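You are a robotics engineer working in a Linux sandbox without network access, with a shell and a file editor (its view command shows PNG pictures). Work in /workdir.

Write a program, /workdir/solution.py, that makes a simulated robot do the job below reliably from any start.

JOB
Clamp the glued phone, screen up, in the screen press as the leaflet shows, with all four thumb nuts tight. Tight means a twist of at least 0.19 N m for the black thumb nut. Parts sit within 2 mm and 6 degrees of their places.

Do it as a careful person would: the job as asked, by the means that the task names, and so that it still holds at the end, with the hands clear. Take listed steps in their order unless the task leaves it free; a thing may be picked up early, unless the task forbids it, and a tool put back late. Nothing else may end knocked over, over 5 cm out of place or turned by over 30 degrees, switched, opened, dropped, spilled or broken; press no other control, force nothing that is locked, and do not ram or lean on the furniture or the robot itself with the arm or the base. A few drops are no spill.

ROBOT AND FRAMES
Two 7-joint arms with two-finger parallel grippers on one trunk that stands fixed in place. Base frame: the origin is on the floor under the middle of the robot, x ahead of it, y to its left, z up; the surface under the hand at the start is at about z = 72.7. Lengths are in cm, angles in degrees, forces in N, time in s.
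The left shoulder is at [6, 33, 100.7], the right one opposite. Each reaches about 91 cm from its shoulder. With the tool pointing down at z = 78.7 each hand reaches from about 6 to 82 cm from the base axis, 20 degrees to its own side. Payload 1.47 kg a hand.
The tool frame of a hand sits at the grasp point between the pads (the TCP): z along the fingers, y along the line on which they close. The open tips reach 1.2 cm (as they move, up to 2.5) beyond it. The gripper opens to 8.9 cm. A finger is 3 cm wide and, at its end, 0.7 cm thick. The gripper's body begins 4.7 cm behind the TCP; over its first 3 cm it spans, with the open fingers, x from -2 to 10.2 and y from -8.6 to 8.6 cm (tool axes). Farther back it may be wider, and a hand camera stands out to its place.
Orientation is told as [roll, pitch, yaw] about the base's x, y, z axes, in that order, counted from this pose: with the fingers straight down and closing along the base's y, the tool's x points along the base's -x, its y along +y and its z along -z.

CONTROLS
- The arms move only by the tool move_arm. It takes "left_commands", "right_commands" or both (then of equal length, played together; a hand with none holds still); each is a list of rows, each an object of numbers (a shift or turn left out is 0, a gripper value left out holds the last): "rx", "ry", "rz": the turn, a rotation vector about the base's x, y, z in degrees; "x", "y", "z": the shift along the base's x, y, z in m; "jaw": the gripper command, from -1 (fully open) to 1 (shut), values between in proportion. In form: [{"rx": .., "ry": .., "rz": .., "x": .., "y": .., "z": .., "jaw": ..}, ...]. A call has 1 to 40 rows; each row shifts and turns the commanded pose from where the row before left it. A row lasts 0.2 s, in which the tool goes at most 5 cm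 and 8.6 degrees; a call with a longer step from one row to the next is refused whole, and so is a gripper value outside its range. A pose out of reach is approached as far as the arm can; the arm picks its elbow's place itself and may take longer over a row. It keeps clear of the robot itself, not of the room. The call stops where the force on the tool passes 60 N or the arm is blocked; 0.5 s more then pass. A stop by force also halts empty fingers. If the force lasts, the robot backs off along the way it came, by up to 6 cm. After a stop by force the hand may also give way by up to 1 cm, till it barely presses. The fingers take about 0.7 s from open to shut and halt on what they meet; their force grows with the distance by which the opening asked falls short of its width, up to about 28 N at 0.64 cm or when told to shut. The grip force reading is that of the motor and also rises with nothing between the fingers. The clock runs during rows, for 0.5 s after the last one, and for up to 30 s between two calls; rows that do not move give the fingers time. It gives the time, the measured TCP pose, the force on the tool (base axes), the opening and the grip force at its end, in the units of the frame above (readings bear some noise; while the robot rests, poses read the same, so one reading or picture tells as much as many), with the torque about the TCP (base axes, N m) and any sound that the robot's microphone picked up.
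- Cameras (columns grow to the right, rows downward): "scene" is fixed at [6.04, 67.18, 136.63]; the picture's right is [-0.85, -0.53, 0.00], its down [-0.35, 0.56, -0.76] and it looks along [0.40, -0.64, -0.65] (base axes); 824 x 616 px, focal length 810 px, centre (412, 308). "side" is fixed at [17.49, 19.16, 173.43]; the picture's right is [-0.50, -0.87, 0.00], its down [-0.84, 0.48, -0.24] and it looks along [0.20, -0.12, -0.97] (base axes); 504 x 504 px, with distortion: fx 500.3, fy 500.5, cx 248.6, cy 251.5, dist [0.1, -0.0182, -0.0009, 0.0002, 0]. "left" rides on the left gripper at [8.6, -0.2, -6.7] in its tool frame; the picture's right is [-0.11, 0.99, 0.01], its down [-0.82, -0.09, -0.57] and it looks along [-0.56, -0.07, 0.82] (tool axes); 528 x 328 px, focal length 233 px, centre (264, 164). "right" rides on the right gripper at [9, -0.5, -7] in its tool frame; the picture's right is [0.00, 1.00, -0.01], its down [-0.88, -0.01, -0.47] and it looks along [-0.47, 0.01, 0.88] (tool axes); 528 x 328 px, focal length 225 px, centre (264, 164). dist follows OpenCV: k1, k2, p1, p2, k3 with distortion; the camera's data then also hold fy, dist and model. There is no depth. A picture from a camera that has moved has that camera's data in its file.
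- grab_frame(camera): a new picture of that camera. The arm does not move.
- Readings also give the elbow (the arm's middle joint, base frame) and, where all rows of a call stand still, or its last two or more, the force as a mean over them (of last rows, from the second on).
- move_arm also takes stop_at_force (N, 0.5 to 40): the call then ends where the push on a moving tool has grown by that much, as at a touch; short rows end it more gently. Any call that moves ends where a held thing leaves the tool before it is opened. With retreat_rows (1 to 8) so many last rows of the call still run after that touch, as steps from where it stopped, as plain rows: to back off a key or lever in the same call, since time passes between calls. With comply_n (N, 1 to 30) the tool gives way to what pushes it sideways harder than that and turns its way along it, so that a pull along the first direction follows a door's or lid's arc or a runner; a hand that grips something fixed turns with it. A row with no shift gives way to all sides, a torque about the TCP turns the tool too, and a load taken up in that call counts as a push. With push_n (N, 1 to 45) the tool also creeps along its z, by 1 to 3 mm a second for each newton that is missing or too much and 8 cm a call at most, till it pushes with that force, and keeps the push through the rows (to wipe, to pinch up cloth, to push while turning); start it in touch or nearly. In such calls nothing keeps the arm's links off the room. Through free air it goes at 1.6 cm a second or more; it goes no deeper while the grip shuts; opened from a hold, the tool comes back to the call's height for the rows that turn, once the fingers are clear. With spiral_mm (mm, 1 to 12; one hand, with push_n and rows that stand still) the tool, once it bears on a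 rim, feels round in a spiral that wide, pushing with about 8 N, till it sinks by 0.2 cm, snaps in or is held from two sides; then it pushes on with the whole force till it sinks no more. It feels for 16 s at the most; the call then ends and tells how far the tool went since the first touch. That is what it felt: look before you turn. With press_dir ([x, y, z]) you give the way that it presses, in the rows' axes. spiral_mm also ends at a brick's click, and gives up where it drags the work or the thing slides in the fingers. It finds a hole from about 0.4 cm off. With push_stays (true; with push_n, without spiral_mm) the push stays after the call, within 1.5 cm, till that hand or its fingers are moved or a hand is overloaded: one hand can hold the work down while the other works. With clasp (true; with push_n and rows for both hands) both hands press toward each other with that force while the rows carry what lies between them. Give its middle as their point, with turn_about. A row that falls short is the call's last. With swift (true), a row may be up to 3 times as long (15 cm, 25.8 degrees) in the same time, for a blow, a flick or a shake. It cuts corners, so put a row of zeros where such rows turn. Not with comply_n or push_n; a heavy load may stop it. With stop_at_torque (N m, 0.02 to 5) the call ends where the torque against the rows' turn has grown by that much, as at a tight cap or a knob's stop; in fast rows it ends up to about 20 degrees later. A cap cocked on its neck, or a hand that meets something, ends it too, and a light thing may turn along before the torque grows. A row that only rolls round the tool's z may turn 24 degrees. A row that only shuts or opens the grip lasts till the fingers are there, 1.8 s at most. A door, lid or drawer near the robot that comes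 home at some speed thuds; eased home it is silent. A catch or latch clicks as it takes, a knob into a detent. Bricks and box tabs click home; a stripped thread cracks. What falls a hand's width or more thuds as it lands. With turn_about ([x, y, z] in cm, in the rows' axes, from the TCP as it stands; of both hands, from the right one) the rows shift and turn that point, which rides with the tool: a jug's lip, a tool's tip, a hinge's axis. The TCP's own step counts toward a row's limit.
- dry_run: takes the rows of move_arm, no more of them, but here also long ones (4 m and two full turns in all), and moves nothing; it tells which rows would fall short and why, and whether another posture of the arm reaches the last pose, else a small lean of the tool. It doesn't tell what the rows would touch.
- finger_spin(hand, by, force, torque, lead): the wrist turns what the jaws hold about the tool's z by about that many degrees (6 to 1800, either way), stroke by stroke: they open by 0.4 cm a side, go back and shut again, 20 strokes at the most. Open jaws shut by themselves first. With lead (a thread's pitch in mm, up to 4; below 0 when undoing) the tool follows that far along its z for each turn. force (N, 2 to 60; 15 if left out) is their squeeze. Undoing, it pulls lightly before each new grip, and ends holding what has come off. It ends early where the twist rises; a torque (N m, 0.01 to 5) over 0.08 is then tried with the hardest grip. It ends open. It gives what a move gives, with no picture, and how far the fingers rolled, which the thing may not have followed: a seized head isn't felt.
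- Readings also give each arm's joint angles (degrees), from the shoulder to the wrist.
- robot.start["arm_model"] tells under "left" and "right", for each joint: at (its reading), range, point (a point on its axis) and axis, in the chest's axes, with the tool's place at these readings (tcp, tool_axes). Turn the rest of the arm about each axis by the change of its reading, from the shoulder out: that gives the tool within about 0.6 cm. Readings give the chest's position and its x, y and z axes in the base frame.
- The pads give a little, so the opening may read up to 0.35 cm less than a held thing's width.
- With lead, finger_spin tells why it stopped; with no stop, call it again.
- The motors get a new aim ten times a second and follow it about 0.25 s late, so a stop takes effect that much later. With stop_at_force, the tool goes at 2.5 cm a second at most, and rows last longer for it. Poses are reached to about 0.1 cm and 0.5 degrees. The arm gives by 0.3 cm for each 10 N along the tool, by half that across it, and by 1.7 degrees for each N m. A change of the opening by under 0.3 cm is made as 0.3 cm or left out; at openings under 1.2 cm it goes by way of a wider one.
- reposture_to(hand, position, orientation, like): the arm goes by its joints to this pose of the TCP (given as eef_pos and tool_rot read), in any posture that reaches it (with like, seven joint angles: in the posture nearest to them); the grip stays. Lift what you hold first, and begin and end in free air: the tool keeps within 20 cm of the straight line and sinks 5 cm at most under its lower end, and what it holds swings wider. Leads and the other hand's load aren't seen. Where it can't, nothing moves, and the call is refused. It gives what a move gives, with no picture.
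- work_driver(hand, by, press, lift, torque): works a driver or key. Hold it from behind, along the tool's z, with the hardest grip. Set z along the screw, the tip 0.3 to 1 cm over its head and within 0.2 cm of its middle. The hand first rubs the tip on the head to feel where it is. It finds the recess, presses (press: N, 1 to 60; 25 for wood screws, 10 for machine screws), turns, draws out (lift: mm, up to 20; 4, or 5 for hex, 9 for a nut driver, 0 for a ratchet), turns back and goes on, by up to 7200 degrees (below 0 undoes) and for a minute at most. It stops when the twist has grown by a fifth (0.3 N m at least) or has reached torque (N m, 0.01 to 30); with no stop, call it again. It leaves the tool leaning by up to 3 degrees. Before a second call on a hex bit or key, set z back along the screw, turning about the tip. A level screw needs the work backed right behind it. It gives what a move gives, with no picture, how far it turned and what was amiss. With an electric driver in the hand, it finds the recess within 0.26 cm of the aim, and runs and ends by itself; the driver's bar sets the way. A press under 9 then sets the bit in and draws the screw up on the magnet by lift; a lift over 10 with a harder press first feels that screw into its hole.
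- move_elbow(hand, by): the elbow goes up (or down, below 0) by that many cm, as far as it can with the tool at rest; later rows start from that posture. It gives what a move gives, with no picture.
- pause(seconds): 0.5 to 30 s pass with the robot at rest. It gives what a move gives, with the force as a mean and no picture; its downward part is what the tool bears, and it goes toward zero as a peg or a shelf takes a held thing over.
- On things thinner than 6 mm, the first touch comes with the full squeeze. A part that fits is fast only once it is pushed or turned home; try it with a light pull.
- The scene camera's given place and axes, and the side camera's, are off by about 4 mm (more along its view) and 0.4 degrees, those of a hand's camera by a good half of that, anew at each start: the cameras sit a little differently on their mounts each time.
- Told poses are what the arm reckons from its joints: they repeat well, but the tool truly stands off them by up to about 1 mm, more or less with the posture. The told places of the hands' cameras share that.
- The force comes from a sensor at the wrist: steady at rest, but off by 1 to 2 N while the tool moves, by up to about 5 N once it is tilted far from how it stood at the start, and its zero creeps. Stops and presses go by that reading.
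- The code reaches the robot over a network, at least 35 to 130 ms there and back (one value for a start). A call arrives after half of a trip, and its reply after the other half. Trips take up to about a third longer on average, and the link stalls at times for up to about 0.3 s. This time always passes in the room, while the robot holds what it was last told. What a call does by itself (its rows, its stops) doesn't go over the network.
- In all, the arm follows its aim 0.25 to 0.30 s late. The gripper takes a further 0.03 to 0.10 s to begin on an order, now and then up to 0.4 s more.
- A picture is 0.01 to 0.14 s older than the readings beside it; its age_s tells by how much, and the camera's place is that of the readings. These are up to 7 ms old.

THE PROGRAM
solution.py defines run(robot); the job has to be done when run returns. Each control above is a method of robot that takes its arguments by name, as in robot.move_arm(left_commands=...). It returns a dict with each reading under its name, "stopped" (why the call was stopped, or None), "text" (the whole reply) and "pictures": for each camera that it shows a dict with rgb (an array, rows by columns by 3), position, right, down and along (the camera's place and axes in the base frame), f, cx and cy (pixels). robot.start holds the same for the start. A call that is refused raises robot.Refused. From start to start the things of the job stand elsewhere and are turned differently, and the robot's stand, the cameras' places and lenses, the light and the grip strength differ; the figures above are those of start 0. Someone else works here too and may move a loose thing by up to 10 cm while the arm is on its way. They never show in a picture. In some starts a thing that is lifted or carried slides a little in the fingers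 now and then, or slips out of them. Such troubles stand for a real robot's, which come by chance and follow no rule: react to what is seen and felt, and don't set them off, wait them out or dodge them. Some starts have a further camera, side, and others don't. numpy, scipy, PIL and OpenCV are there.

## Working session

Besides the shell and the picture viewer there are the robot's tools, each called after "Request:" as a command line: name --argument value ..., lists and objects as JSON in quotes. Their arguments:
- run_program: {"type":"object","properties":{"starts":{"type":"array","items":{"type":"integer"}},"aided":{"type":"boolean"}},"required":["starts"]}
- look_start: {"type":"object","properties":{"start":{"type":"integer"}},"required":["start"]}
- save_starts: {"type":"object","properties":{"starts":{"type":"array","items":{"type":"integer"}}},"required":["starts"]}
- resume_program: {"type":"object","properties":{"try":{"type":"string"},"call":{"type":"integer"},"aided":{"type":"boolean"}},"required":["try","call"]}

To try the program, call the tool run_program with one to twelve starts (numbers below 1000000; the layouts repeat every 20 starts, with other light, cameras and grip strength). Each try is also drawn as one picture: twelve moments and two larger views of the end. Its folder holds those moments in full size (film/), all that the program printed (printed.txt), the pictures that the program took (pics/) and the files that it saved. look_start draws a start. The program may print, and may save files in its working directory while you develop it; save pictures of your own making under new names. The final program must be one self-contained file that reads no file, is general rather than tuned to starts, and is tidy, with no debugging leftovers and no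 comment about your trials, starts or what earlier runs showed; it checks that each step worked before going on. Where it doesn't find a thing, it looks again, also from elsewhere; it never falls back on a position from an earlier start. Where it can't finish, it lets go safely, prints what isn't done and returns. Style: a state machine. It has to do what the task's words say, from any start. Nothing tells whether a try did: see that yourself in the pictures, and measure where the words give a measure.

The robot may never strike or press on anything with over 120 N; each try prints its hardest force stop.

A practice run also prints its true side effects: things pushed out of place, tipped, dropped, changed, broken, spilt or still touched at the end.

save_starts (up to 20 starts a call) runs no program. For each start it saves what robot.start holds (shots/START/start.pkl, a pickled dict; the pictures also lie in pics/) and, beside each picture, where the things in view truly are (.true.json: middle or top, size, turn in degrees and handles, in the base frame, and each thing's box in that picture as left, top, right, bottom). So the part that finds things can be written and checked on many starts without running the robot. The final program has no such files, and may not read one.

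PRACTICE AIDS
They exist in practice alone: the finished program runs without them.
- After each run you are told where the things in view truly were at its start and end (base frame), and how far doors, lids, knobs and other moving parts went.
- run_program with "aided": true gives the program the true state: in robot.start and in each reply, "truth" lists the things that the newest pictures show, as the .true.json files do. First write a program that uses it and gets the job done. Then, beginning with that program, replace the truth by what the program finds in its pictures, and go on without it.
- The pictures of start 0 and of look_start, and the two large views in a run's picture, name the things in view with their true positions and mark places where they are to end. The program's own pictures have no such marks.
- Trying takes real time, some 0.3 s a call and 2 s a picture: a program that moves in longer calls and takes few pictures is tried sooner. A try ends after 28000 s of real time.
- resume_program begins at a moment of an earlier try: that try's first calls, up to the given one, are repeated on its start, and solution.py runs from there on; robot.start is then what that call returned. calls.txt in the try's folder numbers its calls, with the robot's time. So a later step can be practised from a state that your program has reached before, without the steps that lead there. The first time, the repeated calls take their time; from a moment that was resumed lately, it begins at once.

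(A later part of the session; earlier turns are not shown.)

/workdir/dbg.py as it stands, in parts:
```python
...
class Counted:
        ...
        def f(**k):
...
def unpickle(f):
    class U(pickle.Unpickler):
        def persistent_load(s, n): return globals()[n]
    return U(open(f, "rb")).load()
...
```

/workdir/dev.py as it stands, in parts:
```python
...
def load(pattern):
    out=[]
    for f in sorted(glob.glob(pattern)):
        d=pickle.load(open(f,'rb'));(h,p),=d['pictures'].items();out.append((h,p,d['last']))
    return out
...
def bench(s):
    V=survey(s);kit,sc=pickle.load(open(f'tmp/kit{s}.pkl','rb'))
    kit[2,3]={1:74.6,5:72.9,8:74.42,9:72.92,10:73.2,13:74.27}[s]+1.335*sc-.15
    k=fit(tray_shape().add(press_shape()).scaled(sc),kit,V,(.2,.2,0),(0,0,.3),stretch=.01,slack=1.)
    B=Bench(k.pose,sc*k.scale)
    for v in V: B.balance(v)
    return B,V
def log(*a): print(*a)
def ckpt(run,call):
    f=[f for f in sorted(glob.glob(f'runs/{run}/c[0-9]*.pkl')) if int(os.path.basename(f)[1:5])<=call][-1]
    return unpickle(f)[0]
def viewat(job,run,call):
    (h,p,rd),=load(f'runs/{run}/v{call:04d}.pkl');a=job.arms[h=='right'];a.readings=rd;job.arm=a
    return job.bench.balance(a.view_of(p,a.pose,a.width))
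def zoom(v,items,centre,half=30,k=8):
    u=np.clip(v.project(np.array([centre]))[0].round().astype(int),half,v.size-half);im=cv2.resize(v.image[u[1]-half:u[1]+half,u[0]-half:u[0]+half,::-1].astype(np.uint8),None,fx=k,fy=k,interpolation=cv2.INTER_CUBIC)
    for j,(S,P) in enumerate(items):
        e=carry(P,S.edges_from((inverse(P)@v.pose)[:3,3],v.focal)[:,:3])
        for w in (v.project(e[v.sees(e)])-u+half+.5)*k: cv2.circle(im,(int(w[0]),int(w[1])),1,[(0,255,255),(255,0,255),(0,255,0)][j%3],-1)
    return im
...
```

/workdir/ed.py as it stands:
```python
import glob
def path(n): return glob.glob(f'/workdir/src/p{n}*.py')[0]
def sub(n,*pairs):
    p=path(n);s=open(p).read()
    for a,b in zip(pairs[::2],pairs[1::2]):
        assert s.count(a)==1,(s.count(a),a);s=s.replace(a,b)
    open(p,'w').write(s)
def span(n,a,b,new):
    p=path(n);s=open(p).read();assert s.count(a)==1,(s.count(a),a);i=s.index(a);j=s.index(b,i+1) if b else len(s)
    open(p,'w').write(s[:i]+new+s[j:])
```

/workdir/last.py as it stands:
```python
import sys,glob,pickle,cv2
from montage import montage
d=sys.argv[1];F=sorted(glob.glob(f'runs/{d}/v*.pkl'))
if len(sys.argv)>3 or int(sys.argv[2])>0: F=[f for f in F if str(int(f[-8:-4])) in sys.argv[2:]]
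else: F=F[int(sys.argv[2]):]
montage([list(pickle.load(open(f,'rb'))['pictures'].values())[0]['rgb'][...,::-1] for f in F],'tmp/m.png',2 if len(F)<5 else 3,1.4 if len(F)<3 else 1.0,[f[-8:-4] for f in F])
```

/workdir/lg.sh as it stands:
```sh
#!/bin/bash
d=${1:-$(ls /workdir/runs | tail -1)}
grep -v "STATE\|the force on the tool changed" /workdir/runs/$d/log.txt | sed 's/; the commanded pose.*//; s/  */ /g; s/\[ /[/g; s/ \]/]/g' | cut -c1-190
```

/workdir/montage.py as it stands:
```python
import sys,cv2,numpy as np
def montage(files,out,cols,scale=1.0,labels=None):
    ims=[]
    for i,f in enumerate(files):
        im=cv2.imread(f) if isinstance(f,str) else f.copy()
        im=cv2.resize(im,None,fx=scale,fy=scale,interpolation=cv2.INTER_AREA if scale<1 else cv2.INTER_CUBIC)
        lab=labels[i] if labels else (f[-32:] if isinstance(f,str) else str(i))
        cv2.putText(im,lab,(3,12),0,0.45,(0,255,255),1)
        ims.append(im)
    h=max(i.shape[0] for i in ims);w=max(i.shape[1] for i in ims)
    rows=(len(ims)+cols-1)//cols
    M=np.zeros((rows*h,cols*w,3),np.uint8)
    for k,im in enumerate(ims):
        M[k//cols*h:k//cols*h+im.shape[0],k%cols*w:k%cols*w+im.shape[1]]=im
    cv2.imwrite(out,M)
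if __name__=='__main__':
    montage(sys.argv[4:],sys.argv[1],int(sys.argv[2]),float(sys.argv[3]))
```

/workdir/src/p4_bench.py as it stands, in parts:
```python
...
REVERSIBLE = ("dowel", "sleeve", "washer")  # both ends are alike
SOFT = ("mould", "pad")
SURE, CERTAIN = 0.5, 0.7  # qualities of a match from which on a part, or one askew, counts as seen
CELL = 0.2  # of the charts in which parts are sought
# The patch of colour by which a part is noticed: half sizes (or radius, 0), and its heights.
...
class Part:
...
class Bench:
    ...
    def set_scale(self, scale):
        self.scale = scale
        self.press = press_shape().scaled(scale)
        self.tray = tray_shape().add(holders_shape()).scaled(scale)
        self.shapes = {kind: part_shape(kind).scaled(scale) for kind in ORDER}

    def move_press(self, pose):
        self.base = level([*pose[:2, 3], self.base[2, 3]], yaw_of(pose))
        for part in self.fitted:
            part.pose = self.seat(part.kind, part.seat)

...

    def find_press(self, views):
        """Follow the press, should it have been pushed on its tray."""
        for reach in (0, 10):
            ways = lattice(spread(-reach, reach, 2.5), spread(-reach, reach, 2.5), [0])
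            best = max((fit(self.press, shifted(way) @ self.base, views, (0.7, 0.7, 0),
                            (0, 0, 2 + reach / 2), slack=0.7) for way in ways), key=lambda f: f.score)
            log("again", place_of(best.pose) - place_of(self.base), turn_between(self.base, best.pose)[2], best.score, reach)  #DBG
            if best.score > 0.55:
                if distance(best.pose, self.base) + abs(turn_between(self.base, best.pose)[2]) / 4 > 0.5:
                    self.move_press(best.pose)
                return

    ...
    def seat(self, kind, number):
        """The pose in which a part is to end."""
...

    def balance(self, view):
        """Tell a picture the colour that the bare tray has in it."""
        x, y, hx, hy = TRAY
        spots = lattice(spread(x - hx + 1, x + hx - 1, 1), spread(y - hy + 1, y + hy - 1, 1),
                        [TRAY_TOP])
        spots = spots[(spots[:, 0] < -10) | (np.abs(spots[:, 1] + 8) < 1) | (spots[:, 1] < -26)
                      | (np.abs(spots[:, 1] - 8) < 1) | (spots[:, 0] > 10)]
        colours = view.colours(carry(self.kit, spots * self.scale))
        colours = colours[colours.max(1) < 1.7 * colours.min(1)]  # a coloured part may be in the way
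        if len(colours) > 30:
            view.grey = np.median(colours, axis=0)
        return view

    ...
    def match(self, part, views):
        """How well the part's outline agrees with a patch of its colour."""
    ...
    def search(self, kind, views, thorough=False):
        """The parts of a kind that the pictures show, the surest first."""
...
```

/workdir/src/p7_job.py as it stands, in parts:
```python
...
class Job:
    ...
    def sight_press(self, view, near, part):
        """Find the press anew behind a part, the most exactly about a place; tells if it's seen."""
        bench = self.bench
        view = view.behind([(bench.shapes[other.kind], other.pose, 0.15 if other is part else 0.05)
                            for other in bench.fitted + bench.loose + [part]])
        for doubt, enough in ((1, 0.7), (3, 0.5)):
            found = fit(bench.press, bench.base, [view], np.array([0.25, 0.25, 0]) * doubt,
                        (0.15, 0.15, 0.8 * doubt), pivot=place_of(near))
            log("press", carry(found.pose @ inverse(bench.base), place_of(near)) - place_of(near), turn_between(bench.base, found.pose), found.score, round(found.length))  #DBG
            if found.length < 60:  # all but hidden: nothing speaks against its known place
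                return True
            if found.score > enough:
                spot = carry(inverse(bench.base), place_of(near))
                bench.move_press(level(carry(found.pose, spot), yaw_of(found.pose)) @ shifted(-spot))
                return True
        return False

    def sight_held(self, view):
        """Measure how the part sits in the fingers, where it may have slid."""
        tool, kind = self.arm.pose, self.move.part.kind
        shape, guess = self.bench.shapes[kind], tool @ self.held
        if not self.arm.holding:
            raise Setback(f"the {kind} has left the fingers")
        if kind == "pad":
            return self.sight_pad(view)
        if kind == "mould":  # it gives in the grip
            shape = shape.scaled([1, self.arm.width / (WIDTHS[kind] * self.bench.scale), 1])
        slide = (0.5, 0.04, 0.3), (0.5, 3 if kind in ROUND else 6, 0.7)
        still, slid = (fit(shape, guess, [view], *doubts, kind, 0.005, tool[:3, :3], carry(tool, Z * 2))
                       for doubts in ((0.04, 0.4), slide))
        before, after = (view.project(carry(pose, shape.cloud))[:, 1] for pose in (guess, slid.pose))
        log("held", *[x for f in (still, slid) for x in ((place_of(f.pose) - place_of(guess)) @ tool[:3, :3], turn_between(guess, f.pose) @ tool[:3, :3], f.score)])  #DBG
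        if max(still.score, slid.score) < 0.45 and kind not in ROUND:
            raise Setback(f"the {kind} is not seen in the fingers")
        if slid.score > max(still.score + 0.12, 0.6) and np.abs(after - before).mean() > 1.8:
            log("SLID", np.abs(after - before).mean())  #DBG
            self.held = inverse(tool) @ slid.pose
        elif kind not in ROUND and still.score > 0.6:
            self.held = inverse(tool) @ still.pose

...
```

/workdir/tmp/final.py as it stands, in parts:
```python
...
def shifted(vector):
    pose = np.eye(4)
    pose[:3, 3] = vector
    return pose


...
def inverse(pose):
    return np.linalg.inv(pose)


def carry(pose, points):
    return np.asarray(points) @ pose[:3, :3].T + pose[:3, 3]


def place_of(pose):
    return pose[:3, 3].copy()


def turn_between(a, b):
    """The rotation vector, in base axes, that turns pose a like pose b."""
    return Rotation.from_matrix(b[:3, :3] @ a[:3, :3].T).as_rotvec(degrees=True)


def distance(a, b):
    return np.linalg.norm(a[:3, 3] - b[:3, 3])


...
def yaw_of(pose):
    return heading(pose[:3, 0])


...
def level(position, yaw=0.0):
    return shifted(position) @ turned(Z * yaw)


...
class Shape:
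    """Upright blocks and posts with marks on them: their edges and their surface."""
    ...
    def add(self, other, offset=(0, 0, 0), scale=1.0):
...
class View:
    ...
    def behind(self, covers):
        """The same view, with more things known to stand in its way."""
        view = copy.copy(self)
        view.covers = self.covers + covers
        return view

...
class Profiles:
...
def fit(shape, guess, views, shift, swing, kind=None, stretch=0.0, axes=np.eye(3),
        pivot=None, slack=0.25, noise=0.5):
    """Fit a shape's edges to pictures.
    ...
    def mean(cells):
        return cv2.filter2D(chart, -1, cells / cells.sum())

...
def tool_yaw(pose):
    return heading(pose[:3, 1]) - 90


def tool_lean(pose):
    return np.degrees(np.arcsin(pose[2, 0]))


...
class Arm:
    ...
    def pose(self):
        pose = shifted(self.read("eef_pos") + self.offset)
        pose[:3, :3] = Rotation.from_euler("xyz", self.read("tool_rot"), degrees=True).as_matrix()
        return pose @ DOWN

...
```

```bash
cd /workdir && ./lg.sh 046_start163 | awk '/MOVE nut/{f=1} f' | grep -v "stroke\|tuck\|stop:\|wring\|seen\|down " | cut -c1-150 | grep "press\|MOVE\|entry\|SETB\|ledge" | sed -n '1,22p;36,70p'; python last.py 046_start163 609 613 618 661 665 670 && cp tmp/m.png tmp/a.png; python last.py 046_start167 388 397 411 423 487 495; ls runs/046_start167 | grep "^v0[34]" | tail -32 | tr '\n' ' '
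```

```text
[516] MOVE nut right 0.001 relays 0 [69.39 -37.3 75.22] yaw/lean [179. 0. 209. 0.] seat 3
[526] press [0.04 0.06 0.] [0.01 0.14 0.01] 0.849 557
[529] press [-0.06 -0.07 0.] [0.17 -0.01 0.13] 0.827 394
[538] entry [-0.04 0. 0.91] [0.18 -0.13 0.1] depth 1.646 [-1.7 -0.9 3.6] 1015.0
[542] press [0.02 -0.04 0.] [0.16 0.07 0.31] 0.865 485
[591] press [-0.22 0.09 0.] [-0.03 -0.06 -0.37] 0.838 587
[592] MOVE nut right 0.083 relays 0 [44.16 -5.09 75.22] yaw/lean [179. 0. 209. 0.] seat 1
[602] press [0.25 -0. 0.] [-0.14 0.03 0.24] 0.868 367
[605] press [-0.41 -0.65 0.] [0.18 -0.13 0.26] 0.72 395
[608] press [0.08 0.09 0.] [0.01 0.01 -0.12] 0.684 324
[608] press [0.07 0.09 0.] [0.01 0. -0.11] 0.68 324
[612] no entry [0.07 -0.06 1.62] [0.11 -0.4 -0.1] depth 1.646 [1. 0.5 2.3] 1180.0
[618] press [0.36 0.51 0.] [0.01 0.06 0.] 0.727 298
[620] press [0.06 0.01 0.] [-0.03 -0. 0.13] 0.798 318
[622] press [-0.08 0.03 0.] [0. -0.01 -0.36] 0.974 276
[648] MOVE nut right 0.177 relays 0 [73.89 -31.3 75.22] yaw/lean [179. 0. 209. 0.] seat 1
[658] press [-0.18 -0.46 0.] [-0.04 0.07 0.15] 0.647 385
[658] press [-0.17 -0.46 0.] [-0.03 0.07 0.15] 0.649 385
[661] press [-0.23 -0.11 0.] [0.16 0.03 0.07] 0.655 314
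[661] press [-0.23 -0.11 0.] [0.12 0.02 0.08] 0.656 314
[664] no entry [0.02 0.08 1.66] [-0.17 -0.32 -0.] depth 1.646 [0.7 0.8 2.8] 1276.2
[670] press [0.36 0.43 0.] [0.52 -0.04 -1.07] 0.656 306
[754] MOVE nut right 1.006 relays 0 [50.62 -15.02 75.22] yaw/lean [194. 0. 209. 0.] seat 1
[764] press [-0.22 -0.46 0.] [-0.1 -0.01 0.26] 0.712 346
[767] press [-0.05 -0.05 0.] [-0.11 0.01 0.14] 0.714 290
[770] no entry [0.01 -0. 1.63] [0.42 -0.34 0.] depth 1.646 [-0.5 -0.2 2.5] 1472.2
[776] press [0.18 0.05 0.] [-0.04 0.02 -0.15] 0.621 292
[776] press [0.18 0.06 0.] [-0.04 0.04 -0.16] 0.611 292
[827] press [-0.08 -0. 0.] [0.05 -0.12 1.19] 0.87 624
[828] MOVE nut right 4.6 relays 0 [55.1 -16.72 75.32] yaw/lean [269. 12. 211. 20.] seat 0
[834] SETBACK something is in the way of the fingers at the nut 
[860] MOVE nut right 24.329 relays 1 [55.1 -16.76 75.68] yaw/lean [95. -13. 239. 30.] seat None
[880] MOVE nut right 6.199 relays 0 [68.36 -21.21 76.7] yaw/lean [59. -28. 136. 62.] seat 0
[893] press [0.18 -0.15 0.] [-0.19 0.08 -0.05] 0.922 323
[896] press [0.05 -0.02 0.] [0.09 -0.25 0.29] 0.886 354
[902] entry [-0. 0.02 1.16] [-0.06 0.01 -0.2] depth 1.646 [-1.5 -0.7 4.8] 1787.6
[904] ledge [-0.02 0.01 1.15] [0.19 -0.53 -0.24] depth 1.646 [1.1 0.2 0.5] 1794.5
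[934] MOVE nut right 6.185 relays 0 [68.65 -21.47 76.71] yaw/lean [59. -29. 136. 62.] seat 0
[947] press [-0.06 0.02 0.] [-0.11 0.04 -0.24] 0.902 322
[950] press [0.05 -0.04 0.] [-0.13 0.01 -0.05] 0.861 378
[953] entry [-0.02 0.01 1.29] [-0.03 -0.03 -0.1] depth 1.646 [-1.4 -1.2 4.3] 1922.5
[955] ledge [-0.04 -0.02 1.25] [0.01 -0.78 -0.24] depth 1.646 [1.2 0. 0.1] 1929.7
[959] press [-0.12 0.04 0.] [-0.17 0.11 0.14] 0.925 327
[962] press [0.04 -0.01 0.] [-0.26 0.07 -0.13] 0.858 372
[968] entry [0. -0.09 1.33] [-0.25 -0.39 -0.12] depth 1.646 [1.5 -2. 2.8] 1946.6
[970] ledge [0.01 -0.1 1.28] [-0.02 -0.62 -1.2] depth 1.646 [-3. 0.1 7.6] 1965.9
[1001] MOVE nut right 6.194 relays 0 [68.73 -21.23 76.71] yaw/lean [59. -29. 136. 62.] seat 0
[1014] press [-0.12 -0.01 0.] [-0.15 0.04 0.32] 0.903 319
[1017] press [-0.52 -0.16 0.] [0. -0.33 0.37] 0.785 397
[1020] press [0.07 -0. 0.] [0.12 -0.12 0.06] 0.725 350
[1029] no entry [0.05 0.02 2.02] [-0.09 -0.36 -0.05] depth 1.646 [1. -0.9 2.5] 2106.7
[1033] ledge [0.45 0.16 1.25] [0.41 -0.58 0.43] depth 1.646 [1.3 0.2 0.8] 2121.8
v0330.pkl v0343.pkl v0348.pkl v0350.pkl v0356.pkl v0359.pkl v0374.pkl v0377.pkl v0379.pkl v0385.pkl v0388.pkl v0397.pkl v0400.pkl v0402.pkl v0408.pkl v0411.pkl v0423.pkl v0426.pkl v0428.pkl v0434.pkl v0437.pkl v0451.pkl v0454.pkl v0456.pkl v0462.pkl v0465.pkl v0472.pkl v0475.pkl v0477.pkl v0483.pkl v0486.pkl v0495.pkl 
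```

View /workdir/tmp/a.png

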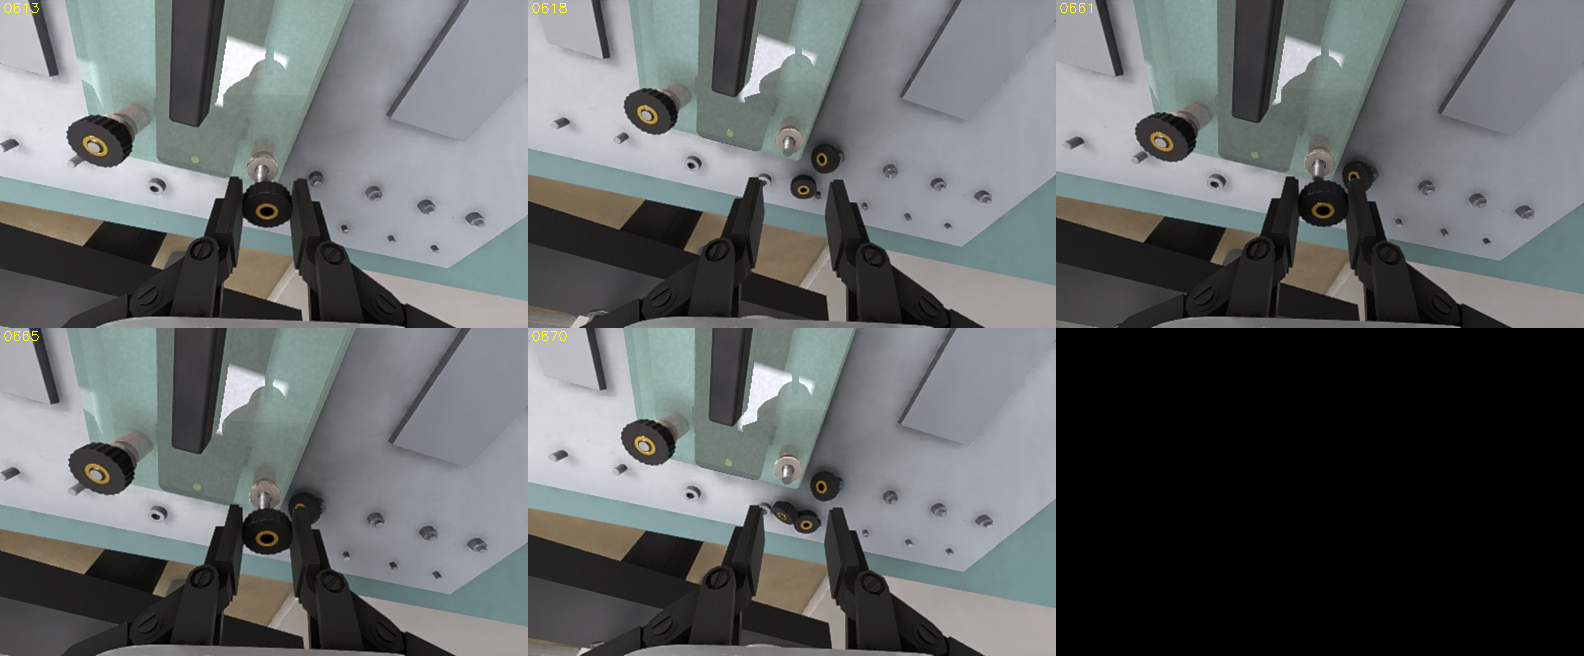

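View /workdir/tmp/m.png

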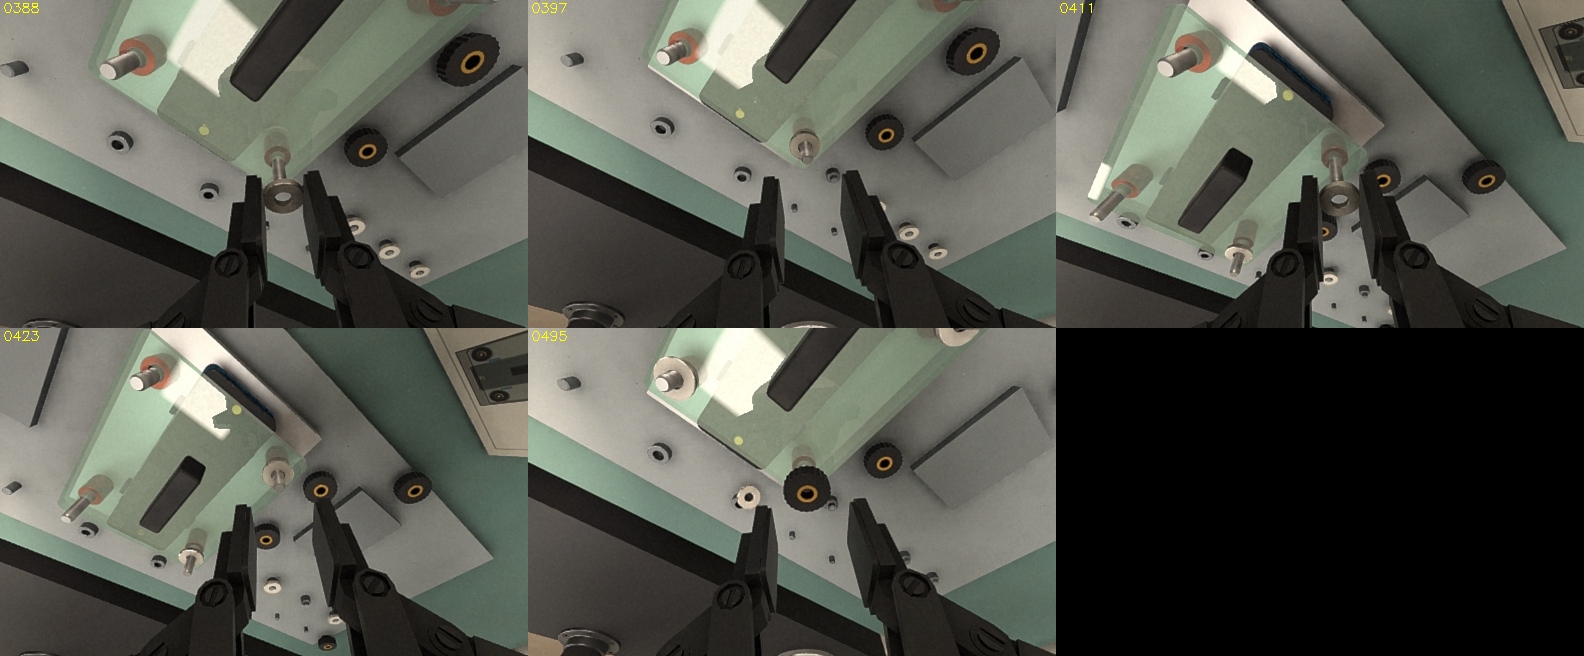

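```bash
cd /workdir && python last.py 046_start167 451 465 472 475 477 483; ./lg.sh 046_start167 | sed -n '/^\[473\]/,/^\[495\]/p' | cut -c1-130; ./lg.sh 046_start163 | grep "^\[\(591\|827\)\]\|^\[5[89].\] wring\|^\[82.\] wring" | cut -c1-200
```

```text
[473] MOVE nut right 0.122 relays 0 [49.16 -6.04 75.21] yaw/lean [257. 0. 228. 0.] seat 1
[475] seen [-0.04 0.06 0.] 0.0 [1. 0.8] [0. 0. 0.] 1.0
[477] seen [0. -0.01 0.] 0.0 [0.98 0.77] [0. -0. 0.] 0.939
[479] down [0.05 -0.05 0.03] False
[480] grip -0.044 21.8 [-0.4 -0.3 0.3]
[483] held [-0.03 0.02 -0.02] [-0.15 0.23 0.] 0.999 [-0.03 0.02 -0.01] [-0.22 0.69 0.] 0.999
[483] press [0.19 0.05 0.] [-0.02 -0.02 -0.17] 0.945 401
[486] held [-0.04 0.02 -0.03] [-0.11 0.23 0.] 0.983 [-0.03 0.02 -0.03] [-0.19 0.65 0.] 0.982
[486] press [-0.01 -0.01 0.] [0.04 0.03 -0.03] 0.946 350
[491] entry [-0. 0.02 0.93] [0.16 -0.28 -0.] depth 1.618 [-0.7 -0.2 0.2] 904.6
[491] sunk [-0. 0.02 0.93] [0.16 -0.28 -0.] depth 1.618 [-0.7 -0.2 0.2] 904.6
[495] press [0.02 0. 0.] [0.01 -0.01 0.04] 0.937 337
[587] wring -12.1 [0.15 0.18 0.23 0.3] [3.7 0.4 -0.3]
[591] press [-0.22 0.09 0.] [-0.03 -0.06 -0.37] 0.838 587
[591] check nut [-0. -0.05 0.02] [0.39 0.34 -0.] 0.984 1144.4
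[823] wring -11.9 [0.16 0.19 0.19 0.29] [-0.6 -0.6 0.7]
[827] press [-0.08 -0. 0.] [0.05 -0.12 1.19] 0.87 624
[827] check nut [0.01 0.01 -0.] [0.19 0.32 0.] 0.984 1620.1
```

View /workdir/tmp/m.png

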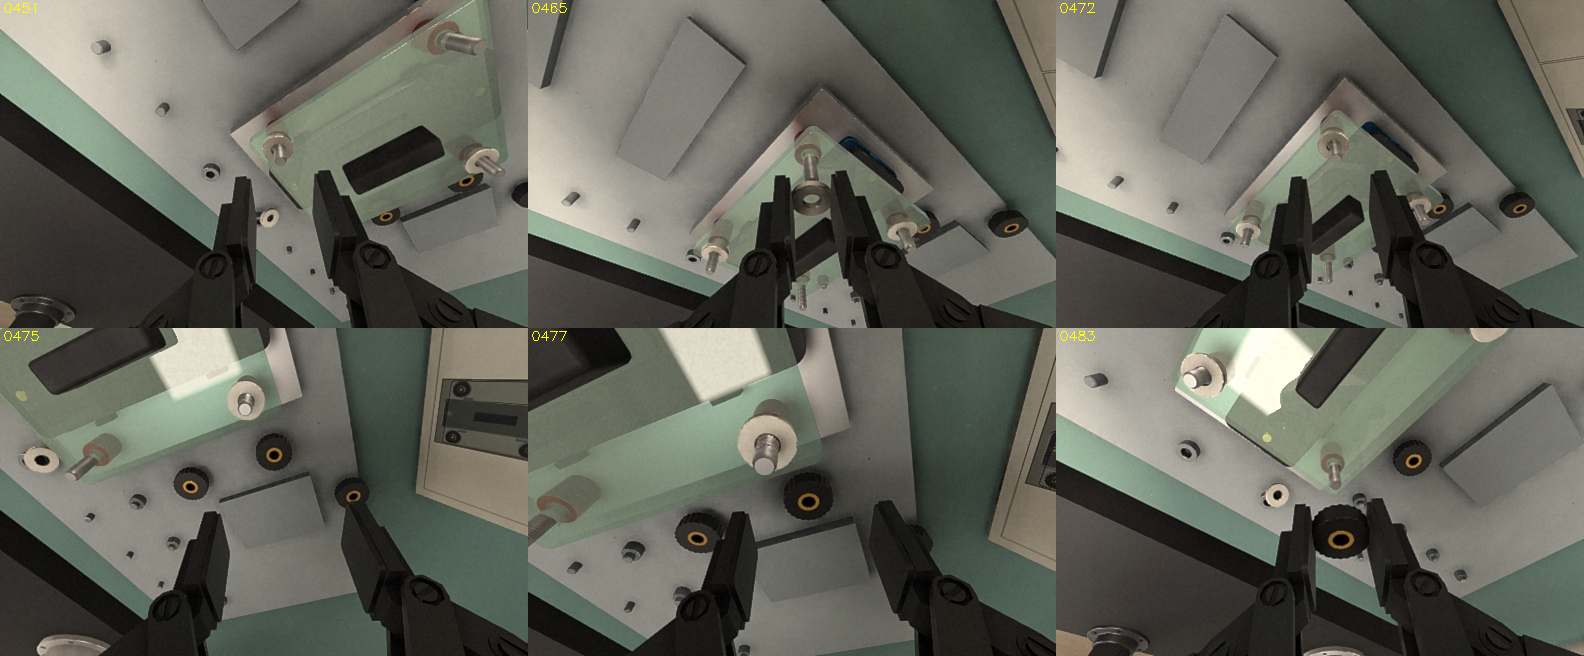

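```bash
cd /workdir && cat > t59.py <<'EOF'
from t22 import *
r='046_start163';ims=[];L=[]
for c in (896,905,950,956,971,1034):
    job=ckpt(r,c+1);B=job.bench;v=viewat(job,r,c);a=job.arm
    ims.append(zoom(v,[(B.shapes['nut'],a.pose@job.held)],place_of(a.pose@job.held),half=55,k=3));L.append(str(c))
montage(ims,'tmp/m.png',3,1.0,L)
EOF
python t59.py; for d in runs/04[13]_*; do ./lg.sh $(basename $d) | awk '/MOVE/{f=0} /MOVE (nut|sleeve|washer).* 6[0-9]\.\] seat [0-9]/{f=1;k=$3} f&&/entry|sunk|ledge|spiral/{print k,$0}' | cut -c1-62 | tr '\n' '|'; done | tr '|' '\n' | head -30
```

```text
sleeve [403] entry [0.01 0.01 2.9] [-0.22 0.32 -0.1] depth 3.6
sleeve [404] sunk [0.01 -0.01 0.07] [-0. 0.05 0.07] depth 3.68
sleeve [392] entry [-0. -0.09 2.31] [0.08 0.34 0.02] depth 3.8
sleeve [393] sunk [0.05 -0.05 1.71] [0.64 0.01 0.05] depth 3.8
sleeve [394] ledge [0.05 -0.23 0.13] [0.11 -0.01 -0.] depth 3.
nut [790] entry [-0.06 0. 0.9] [0.23 0.1 0.11] depth 1.569 [-1
nut [887] entry [0.03 0.02 1.55] [-0.28 0.15 0.01] depth 1.569
nut [889] spiral [0.35 -0.09 0.88] [-0.5 1.3 2.64] depth 1.569
nut [837] entry [-0.06 0.01 1.06] [-0.06 0.14 -0.06] depth 1.6
nut [838] sunk [-0.06 0. 1.06] [-0.11 0.06 -0.09] depth 1.614 
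sleeve [499] entry [-0.01 0.01 2.58] [0.38 0.13 -0.] depth 3.5
sleeve [500] sunk [0.07 0.05 1.67] [0.95 0.1 0.07] depth 3.531
sleeve [501] ledge [-0.04 -0.08 0.07] [0.36 0.17 0.49] depth 3
nut [752] entry [0.07 -0.07 1.91] [-0.32 -0.11 0.15] depth 1.5
nut [754] spiral [0.04 0.25 0.93] [-0.32 -0.02 -0.12] depth 1.
nut [779] entry [0.05 -0.04 1.01] [-0.23 0. 0.21] depth 1.53 [
nut [791] entry [-0.03 -0.04 1.74] [0.07 0. 0.3] depth 1.556 [
nut [793] spiral [-0.02 0.72 0.98] [0.17 -0.61 -2.55] depth 1.
```

View /workdir/tmp/m.png

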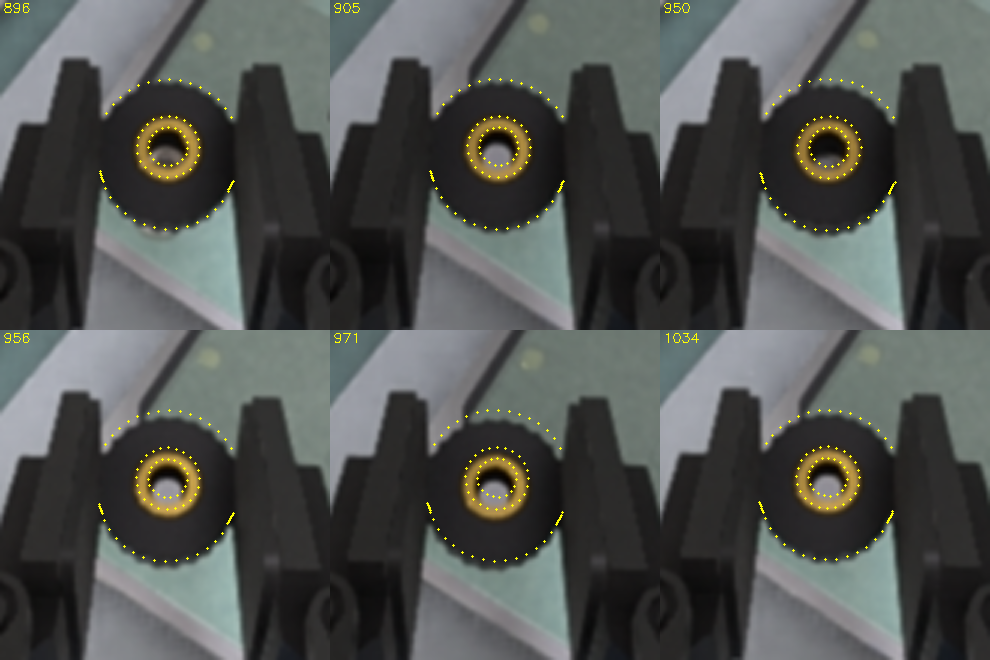

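```bash
cd /workdir && cat > t60.py <<'EOF'
from t22 import *
import multiprocessing as mp,re
def assembly(B,kinds):
    S=Shape().add(B.press)
    for p in B.fitted:
        if p.kind in kinds: S.add(B.shapes[p.kind],place_of(inverse(B.base)@p.pose))
    return S
def one(r):
    out=[];kind=None;last=None;rng=np.random.default_rng(1)
    for l in open(f'runs/{r}/log.txt'):
        if not l.startswith('['): continue
        c=int(l[1:].split(']')[0]);w=l.split()
        if w[1]=='MOVE': kind=w[2];last=None
        if w[1]=='held': last=c
        if 'entry' in w[1:3] and kind in('washer','nut') and last:
            job=ckpt(r,last);B=job.bench;B.set_scale(B.scale);v=viewat(job,r,last);a=job.arm
            ref=ckpt(r,c+5 if 0 else min(int(os.path.basename(f)[1:5]) for f in glob.glob(f'runs/{r}/c[0-9]*.pkl') if int(os.path.basename(f)[1:5])>=c))
            part=Part(kind,a.pose@job.held);near=place_of(B.seat(kind,job.move.seat));spot=carry(inverse(B.base),near)
            cov=lambda ps:v.behind([(B.shapes[o.kind],o.pose,.15 if o is part else .05) for o in ps])
            v0=cov(B.fitted+B.loose+[part]);K=('plate','washer','nut')
            v1=cov([p for p in B.fitted if p.kind not in K]+B.loose+[part]);S=assembly(B,K)
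            row=[]
            for k in range(3):
                base=shifted(rng.normal(0,.2,3)*[1,1,0]*(k>0))@B.base
                f0=fit(B.press,base,[v0],(.25,.25,0),(.15,.15,.8),pivot=near)
                f1=fit(S,base,[v1],(.25,.25,0),(.15,.15,.8),pivot=near)
                f2=fit(B.press,f1.pose,[v0],(.04,.04,0),(.1,.1,.2),pivot=near)
                row.append([[*carry(f.pose,spot)[:2],f.score] for f in (f0,f1,f2)])
            out.append((r,last,kind,w[1],np.array(row)));last=None
    return out
if __name__=='__main__':
    R=[d[5:] for d in sorted(glob.glob('runs/04[16]_*'))];cv2.setNumThreads(1)
    O=sum(mp.Pool(2).map(one,R,1),[]);pickle.dump(O,open('tmp/t60.pkl','wb'))
    A=np.array([o[4] for o in O]);print(A.shape)
    ref=np.median(A[:,:,2,:2],axis=1)
    for m in range(3):
        d=np.linalg.norm(A[:,:,m,:2]-ref[:,None],axis=2);print(m,np.percentile(d,[50,90,97,99,100]),'score',np.percentile(A[:,:,m,2],[0,1,5,50]))
    for o,a,r in zip(O,A,ref):
        d=np.linalg.norm(a[...,:2]-r,axis=2)
        if d.max()>.2 or o[3]=='no': print(o[:4],d.T.ravel(),a[0,:,2])
EOF
timeout 570 python t60.py
```

```text
(171, 3, 3, 3)
0 [0.01 0.09 0.41 0.62 0.75] score [0.53 0.64 0.7  0.88]
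1 [0.02 0.05 0.14 0.23 0.49] score [0.63 0.68 0.72 0.83]
2 [0.   0.   0.   0.01 0.49] score [0.59 0.69 0.74 0.88]
('041_start128', 657, 'nut', 'entry') [0.1  0.07 0.63 0.1  0.1  0.1  0.   0.   0.  ] [0.75 0.85 0.72]
('041_start128', 807, 'nut', 'entry') [0.4  0.02 0.4  0.01 0.01 0.01 0.   0.   0.  ] [0.73 0.92 0.99]
('041_start130', 510, 'washer', 'entry') [0.05 0.03 0.57 0.04 0.04 0.04 0.   0.   0.  ] [0.81 0.78 0.79]
('041_start130', 555, 'nut', 'entry') [0.3  0.3  0.3  0.04 0.04 0.04 0.   0.   0.  ] [0.68 0.85 0.87]
('041_start136', 469, 'washer', 'entry') [0.01 0.45 0.45 0.03 0.03 0.03 0.   0.   0.  ] [0.87 0.82 0.87]
('041_start136', 652, 'nut', 'entry') [0.01 0.2  0.2  0.03 0.03 0.03 0.   0.   0.  ] [0.84 0.84 0.83]
('041_start138', 426, 'washer', 'entry') [0.   0.   0.39 0.03 0.03 0.03 0.   0.   0.  ] [0.91 0.76 0.91]
('041_start138', 624, 'nut', 'entry') [0.   0.39 0.   0.01 0.02 0.02 0.   0.   0.  ] [0.83 0.84 0.83]
('046_start163', 480, 'washer', 'entry') [0.06 0.05 0.53 0.02 0.02 0.49 0.   0.   0.49] [0.79 0.78 0.78]
('046_start163', 608, 'nut', 'no') [0.65 0.65 0.65 0.02 0.02 0.02 0.   0.02 0.01] [0.69 0.87 0.85]
('046_start163', 661, 'nut', 'no') [0.41 0.41 0.41 0.03 0.03 0.03 0.   0.   0.  ] [0.69 0.88 0.91]
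('046_start163', 712, 'nut', 'no') [0.01 0.01 0.42 0.02 0.02 0.02 0.   0.   0.  ] [0.92 0.87 0.92]
('046_start163', 767, 'nut', 'no') [0.59 0.59 0.59 0.01 0.01 0.01 0.   0.   0.  ] [0.71 0.89 0.9 ]
('046_start163', 896, 'nut', 'entry') [0.03 0.03 0.62 0.05 0.04 0.05 0.   0.   0.  ] [0.85 0.87 0.86]
('046_start163', 1020, 'nut', 'no') [0.01 0.02 0.01 0.04 0.05 0.05 0.01 0.   0.  ] [0.86 0.82 0.85]
('046_start164', 768, 'nut', 'no') [0.03 0.03 0.03 0.23 0.23 0.23 0.   0.   0.  ] [0.86 0.87 0.88]
('046_start165', 463, 'washer', 'no') [0.02 0.02 0.02 0.05 0.05 0.04 0.   0.   0.  ] [0.84 0.8  0.87]
('046_start165', 509, 'nut', 'no') [0.04 0.04 0.04 0.12 0.12 0.09 0.   0.   0.01] [0.85 0.7  0.82]
('046_start167', 690, 'nut', 'no') [0.03 0.03 0.03 0.17 0.17 0.17 0.   0.   0.  ] [0.79 0.75 0.8 ]
('046_start168', 520, 'washer', 'entry') [0.   0.   0.75 0.01 0.01 0.01 0.   0.   0.  ] [0.73 0.72 0.72]
('046_start168', 713, 'nut', 'no') [0.03 0.03 0.03 0.15 0.15 0.15 0.   0.   0.  ] [0.83 0.84 0.85]
('046_start169', 478, 'washer', 'entry') [0.   0.   0.52 0.04 0.04 0.04 0.   0.   0.  ] [0.88 0.81 0.88]
('046_start170', 490, 'washer', 'entry') [0.02 0.02 0.51 0.01 0.01 0.01 0.   0.   0.  ] [0.85 0.8  0.86]
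('046_start173', 714, 'nut', 'no') [0.03 0.02 0.02 0.03 0.03 0.03 0.   0.   0.  ] [0.88 0.81 0.91]
('046_start173', 785, 'nut', 'no') [0.22 0.22 0.22 0.05 0.05 0.05 0.   0.   0.  ] [0.84 0.83 0.81]
('046_start174', 779, 'nut', 'no') [0.02 0.02 0.02 0.24 0.24 0.24 0.   0.   0.  ] [0.86 0.82 0.88]
('046_start176', 441, 'washer', 'entry') [0.09 0.34 0.09 0.03 0.03 0.04 0.   0.   0.  ] [0.76 0.78 0.76]
('046_start176', 596, 'nut', 'no') [0.22 0.22 0.22 0.01 0.01 0.01 0.   0.   0.  ] [0.84 0.82 0.88]
('046_start179', 596, 'washer', 'no') [0.01 0.01 0.01 0.02 0.02 0.02 0.   0.   0.  ] [0.94 0.9  0.95]
```

```bash
cd /workdir && cat > t61.py <<'EOF'
from t22 import *
import re
O=pickle.load(open('tmp/t60.pkl','rb'));E=[]
for r,c,kind,w,a in O:
    L=[l for l in open(f'runs/{r}/log.txt') if l.startswith('[')];fin=None;sp=False
    for l in L:
        n=int(l[1:].split(']')[0])
        if n<=c: continue
        t=l.split()[1]
        if t=='STATE': break
        if t in('entry','sunk','spiral','ledge'): fin=np.array(re.search(r'\] \w+ \[([^\]]*)\]',l).group(1).split(),float);sp|=t=='spiral'
    job=ckpt(r,n);f=sorted(glob.glob(f'runs/{r}/c{n:04d}_*'))[0];job=unpickle(f)[0];B=job.bench
    true=place_of(B.seat(kind,job.move.seat))[:2]+fin[:2]
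    e=np.linalg.norm(a[0,:,:2]-true,axis=1);e=np.r_[e,np.linalg.norm(a[0,1:,:2].mean(0)-true)];E.append(e)
    if sp: print(r,c,kind,job.move.seat,round(tool_yaw(job.move.place)%360),round(tool_lean(job.move.place)),fin,e)
print(np.percentile(E,[50,75,90,97],axis=0))
EOF
timeout 570 python t61.py
```

```text
041_start120 405 washer 2 210 0 [-0.48 -0.21 -0.14] [0.52 0.52 0.52 0.52]
041_start128 731 nut 0 205 0 [-0.01  0.26  0.86] [0.25 0.05 0.21 0.13]
041_start130 555 nut 1 198 0 [-0.15  0.25  0.62] [0.27 0.07 0.03 0.05]
041_start133 764 nut 0 217 0 [-0.35  0.62  0.88] [0.7  0.73 0.71 0.72]
041_start134 532 washer 0 166 10 [ 0.07 -0.13  0.07] [0.15 0.15 0.14 0.14]
041_start134 634 nut 3 210 0 [-0.08  0.16  0.67] [0.17 0.18 0.16 0.17]
041_start136 652 nut 0 223 0 [ 0.01 -0.12  0.58] [0.23 0.25 0.23 0.24]
041_start138 624 nut 0 218 0 [0.27 0.31 0.81] [0.03 0.04 0.03 0.04]
046_start163 608 nut 1 209 0 [-0.45 -0.58  0.96] [0.74 1.4  1.38 1.39]
046_start163 661 nut 1 209 0 [-0.36 -0.55  0.92] [1.13 1.35 1.34 1.34]
046_start163 712 nut 1 209 0 [-0.1  -0.58  0.97] [1.21 1.23 1.21 1.22]
046_start163 767 nut 1 209 0 [0.03 0.4  0.62] [0.39 0.3  0.3  0.3 ]
046_start163 1020 nut 0 136 62 [0.45 0.16 1.25] [0.1  0.05 0.1  0.07]
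046_start164 768 nut 2 204 10 [ 0.17 -0.14  0.86] [0.22 0.21 0.2  0.17]
046_start165 463 washer 0 197 0 [-0.09  0.23  0.08] [0.24 0.24 0.26 0.25]
046_start165 509 nut 0 197 0 [-0.02  0.23  0.76] [0.23 0.11 0.2  0.15]
046_start167 690 nut 0 228 10 [0.05 0.24 0.75] [0.25 0.09 0.22 0.14]
046_start168 713 nut 0 205 0 [0.12 0.2  0.81] [0.23 0.07 0.21 0.13]
046_start173 714 nut 1 202 0 [-0.23  0.05  0.81] [0.24 0.2  0.22 0.21]
046_start173 785 nut 0 215 0 [ 0.27 -0.07  0.84] [0.28 0.07 0.07 0.06]
046_start174 779 nut 0 210 10 [0.19 0.14 0.82] [0.24 0.12 0.23 0.14]
046_start176 596 nut 0 223 0 [ 0.25 -0.01  0.81] [0.25 0.02 0.03 0.03]
046_start179 596 washer 0 203 10 [-0.01 -0.01 -0.02] [0.01 0.02 0.02 0.02]
[[0.06 0.06 0.06 0.06]
 [0.1  0.09 0.09 0.09]
 [0.23 0.14 0.14 0.14]
 [0.39 0.3  0.29 0.29]]
```

```bash
cd /workdir && cat > e53.py <<'EOF'
from ed import *
sub(4,'''SOFT = ("mould", "pad")
''','''SOFT = ("mould", "pad")
UPPER = ("plate", "washer", "nut")  # once fitted, they show better than the press under them
''',
'''    def find_press(self, views):
        """Follow the press, should it have been pushed on its tray."""
''','''    def assembly(self):
        """The shape of the press with the upper parts that are fitted."""
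        shape = Shape().add(self.press)
        for part in self.fitted:
            if part.kind in UPPER:
                shape.add(self.shapes[part.kind], place_of(inverse(self.base) @ part.pose))
        return shape

    def find_press(self, views):
        """Follow the press, should it have been pushed on its tray."""
        press = self.assembly()
''','''best = max((fit(self.press, shifted(way)''','''best = max((fit(press, shifted(way)''')
span(7,'''        view = view.behind([(bench.shapes[other.kind], other.pose, 0.15 if other is part else 0.05)''','''    def sight_held''',
'''        others = bench.loose + [other for other in bench.fitted if other.kind not in UPPER]
        view = view.behind(bench.covers(others) + bench.covers([part], 0.15))
        close, far = (fit(bench.assembly(), bench.base, [view], np.array([0.25, 0.25, 0]) * doubt,
                          (0.15, 0.15, 0.8 * doubt), pivot=place_of(near)) for doubt in (1, 3))
        found = far if far.score > close.score + 0.04 else close
        log("press", carry(found.pose @ inverse(bench.base), place_of(near)) - place_of(near), turn_between(bench.base, found.pose), found.score, round(found.length), "FAR" * (found is far))  #DBG
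        if found.length < 60:  # all but hidden: nothing speaks against its known place
            return True
        if found.score > 0.5:
            spot = carry(inverse(bench.base), place_of(near))
            bench.move_press(level(carry(found.pose, spot), yaw_of(found.pose)) @ shifted(-spot))
        return found.score > 0.5

''')
sub(4,'''    def balance(self, view):''','''    def covers(self, parts, margin=0.05):
        return [(self.shapes[part.kind], part.pose, margin) for part in parts]

    def balance(self, view):''')
EOF
python e53.py && cat > t62.py <<'EOF'
from t22 import *
import dev,multiprocessing as mp,re
dev.log=lambda *a:None
def one(r):
    out=[];kind=None;n=0
    for l in open(f'runs/{r}/log.txt'):
        if not l.startswith('['): continue
        c=int(l[1:].split(']')[0]);w=l.split()
        if w[1]=='MOVE': kind=w[2];n=0
        if w[1]=='held' and kind in('washer','nut'):
            n+=1
            job=ckpt(r,c-1)
            if job.move.seat is None or job.held is None or n>2: continue
            B=job.bench;B.set_scale(B.scale);v=viewat(job,r,c);a=job.arm
            part=Part(kind,a.pose@job.held);job.sight_press(v,B.seat(kind,job.move.seat),part)
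            seat=B.seat('washer',job.move.seat)
            u=v.behind(B.covers([part],.15)+[(B.press,B.base,0.05)])
            fs=[fit(B.shapes['washer'],seat,[u],(d,d,0),.3,k) for d,k in((.1,'washer'),(.05,None))]
            out.append((r,c,kind,n,*[x for f in fs for x in (f.score,distance(f.pose,seat))],fs[0].length,B.match(Part('washer',seat),[u])))
    return out
if __name__=='__main__':
    R=[d[5:] for d in sorted(glob.glob('runs/04[16]_*'))];cv2.setNumThreads(1)
    O=sum(mp.Pool(2).map(one,R,1),[]);pickle.dump(O,open('tmp/t62.pkl','wb'))
    for k in('washer','nut'):
        for n in(1,2):
            A=np.array([o[4:] for o in O if o[2]==k and o[3]==n]);print(k,n,len(A));print(np.percentile(A,[0,3,10,50,90,97,100],axis=0).T)
EOF
timeout 570 python t62.py
```

```text
washer 1 87
[[  0.31   0.4    0.45   0.53   0.64   0.7    0.73]
 [  0.08   0.1    0.12   0.2    0.26   0.3    0.35]
 [  0.21   0.32   0.37   0.51   0.6    0.66   0.72]
 [  0.01   0.02   0.04   0.09   0.13   0.15   0.19]
 [ 65.19  69.    71.6   81.91  95.39 101.85 103.29]
 [  0.     0.     0.     0.     0.     0.12   0.32]]
washer 2 87
[[  0.33   0.36   0.41   0.53   0.64   0.68   0.71]
 [  0.04   0.09   0.12   0.21   0.31   0.36   0.47]
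 [  0.28   0.32   0.38   0.48   0.59   0.65   0.76]
 [  0.02   0.02   0.03   0.07   0.12   0.15   0.19]
 [ 44.15  71.01  79.13  99.01 122.65 130.53 134.96]
 [  0.     0.     0.     0.     0.05   0.13   0.4 ]]
nut 1 83
[[  0.     0.71   0.79   0.9    0.97   0.98   1.  ]
 [  0.     0.01   0.03   0.08   0.13   0.16   0.25]
 [  0.44   0.72   0.81   0.9    0.97   0.99   1.  ]
 [  0.01   0.01   0.03   0.06   0.09   0.12   0.14]
 [  0.    45.52  68.    77.82  89.84  96.64 106.52]
 [  0.     0.     0.     0.     0.14   0.44   0.74]]
nut 2 83
[[  0.     0.24   0.72   0.9    0.97   0.99   1.  ]
 [  0.     0.01   0.03   0.06   0.11   0.16   0.29]
 [  0.     0.23   0.72   0.9    0.96   1.     1.  ]
 [  0.     0.01   0.03   0.05   0.08   0.11   0.13]
 [  0.    16.33  62.74  90.36 108.01 117.43 124.1 ]
 [  0.     0.     0.     0.     0.08   0.4    0.8 ]]
```

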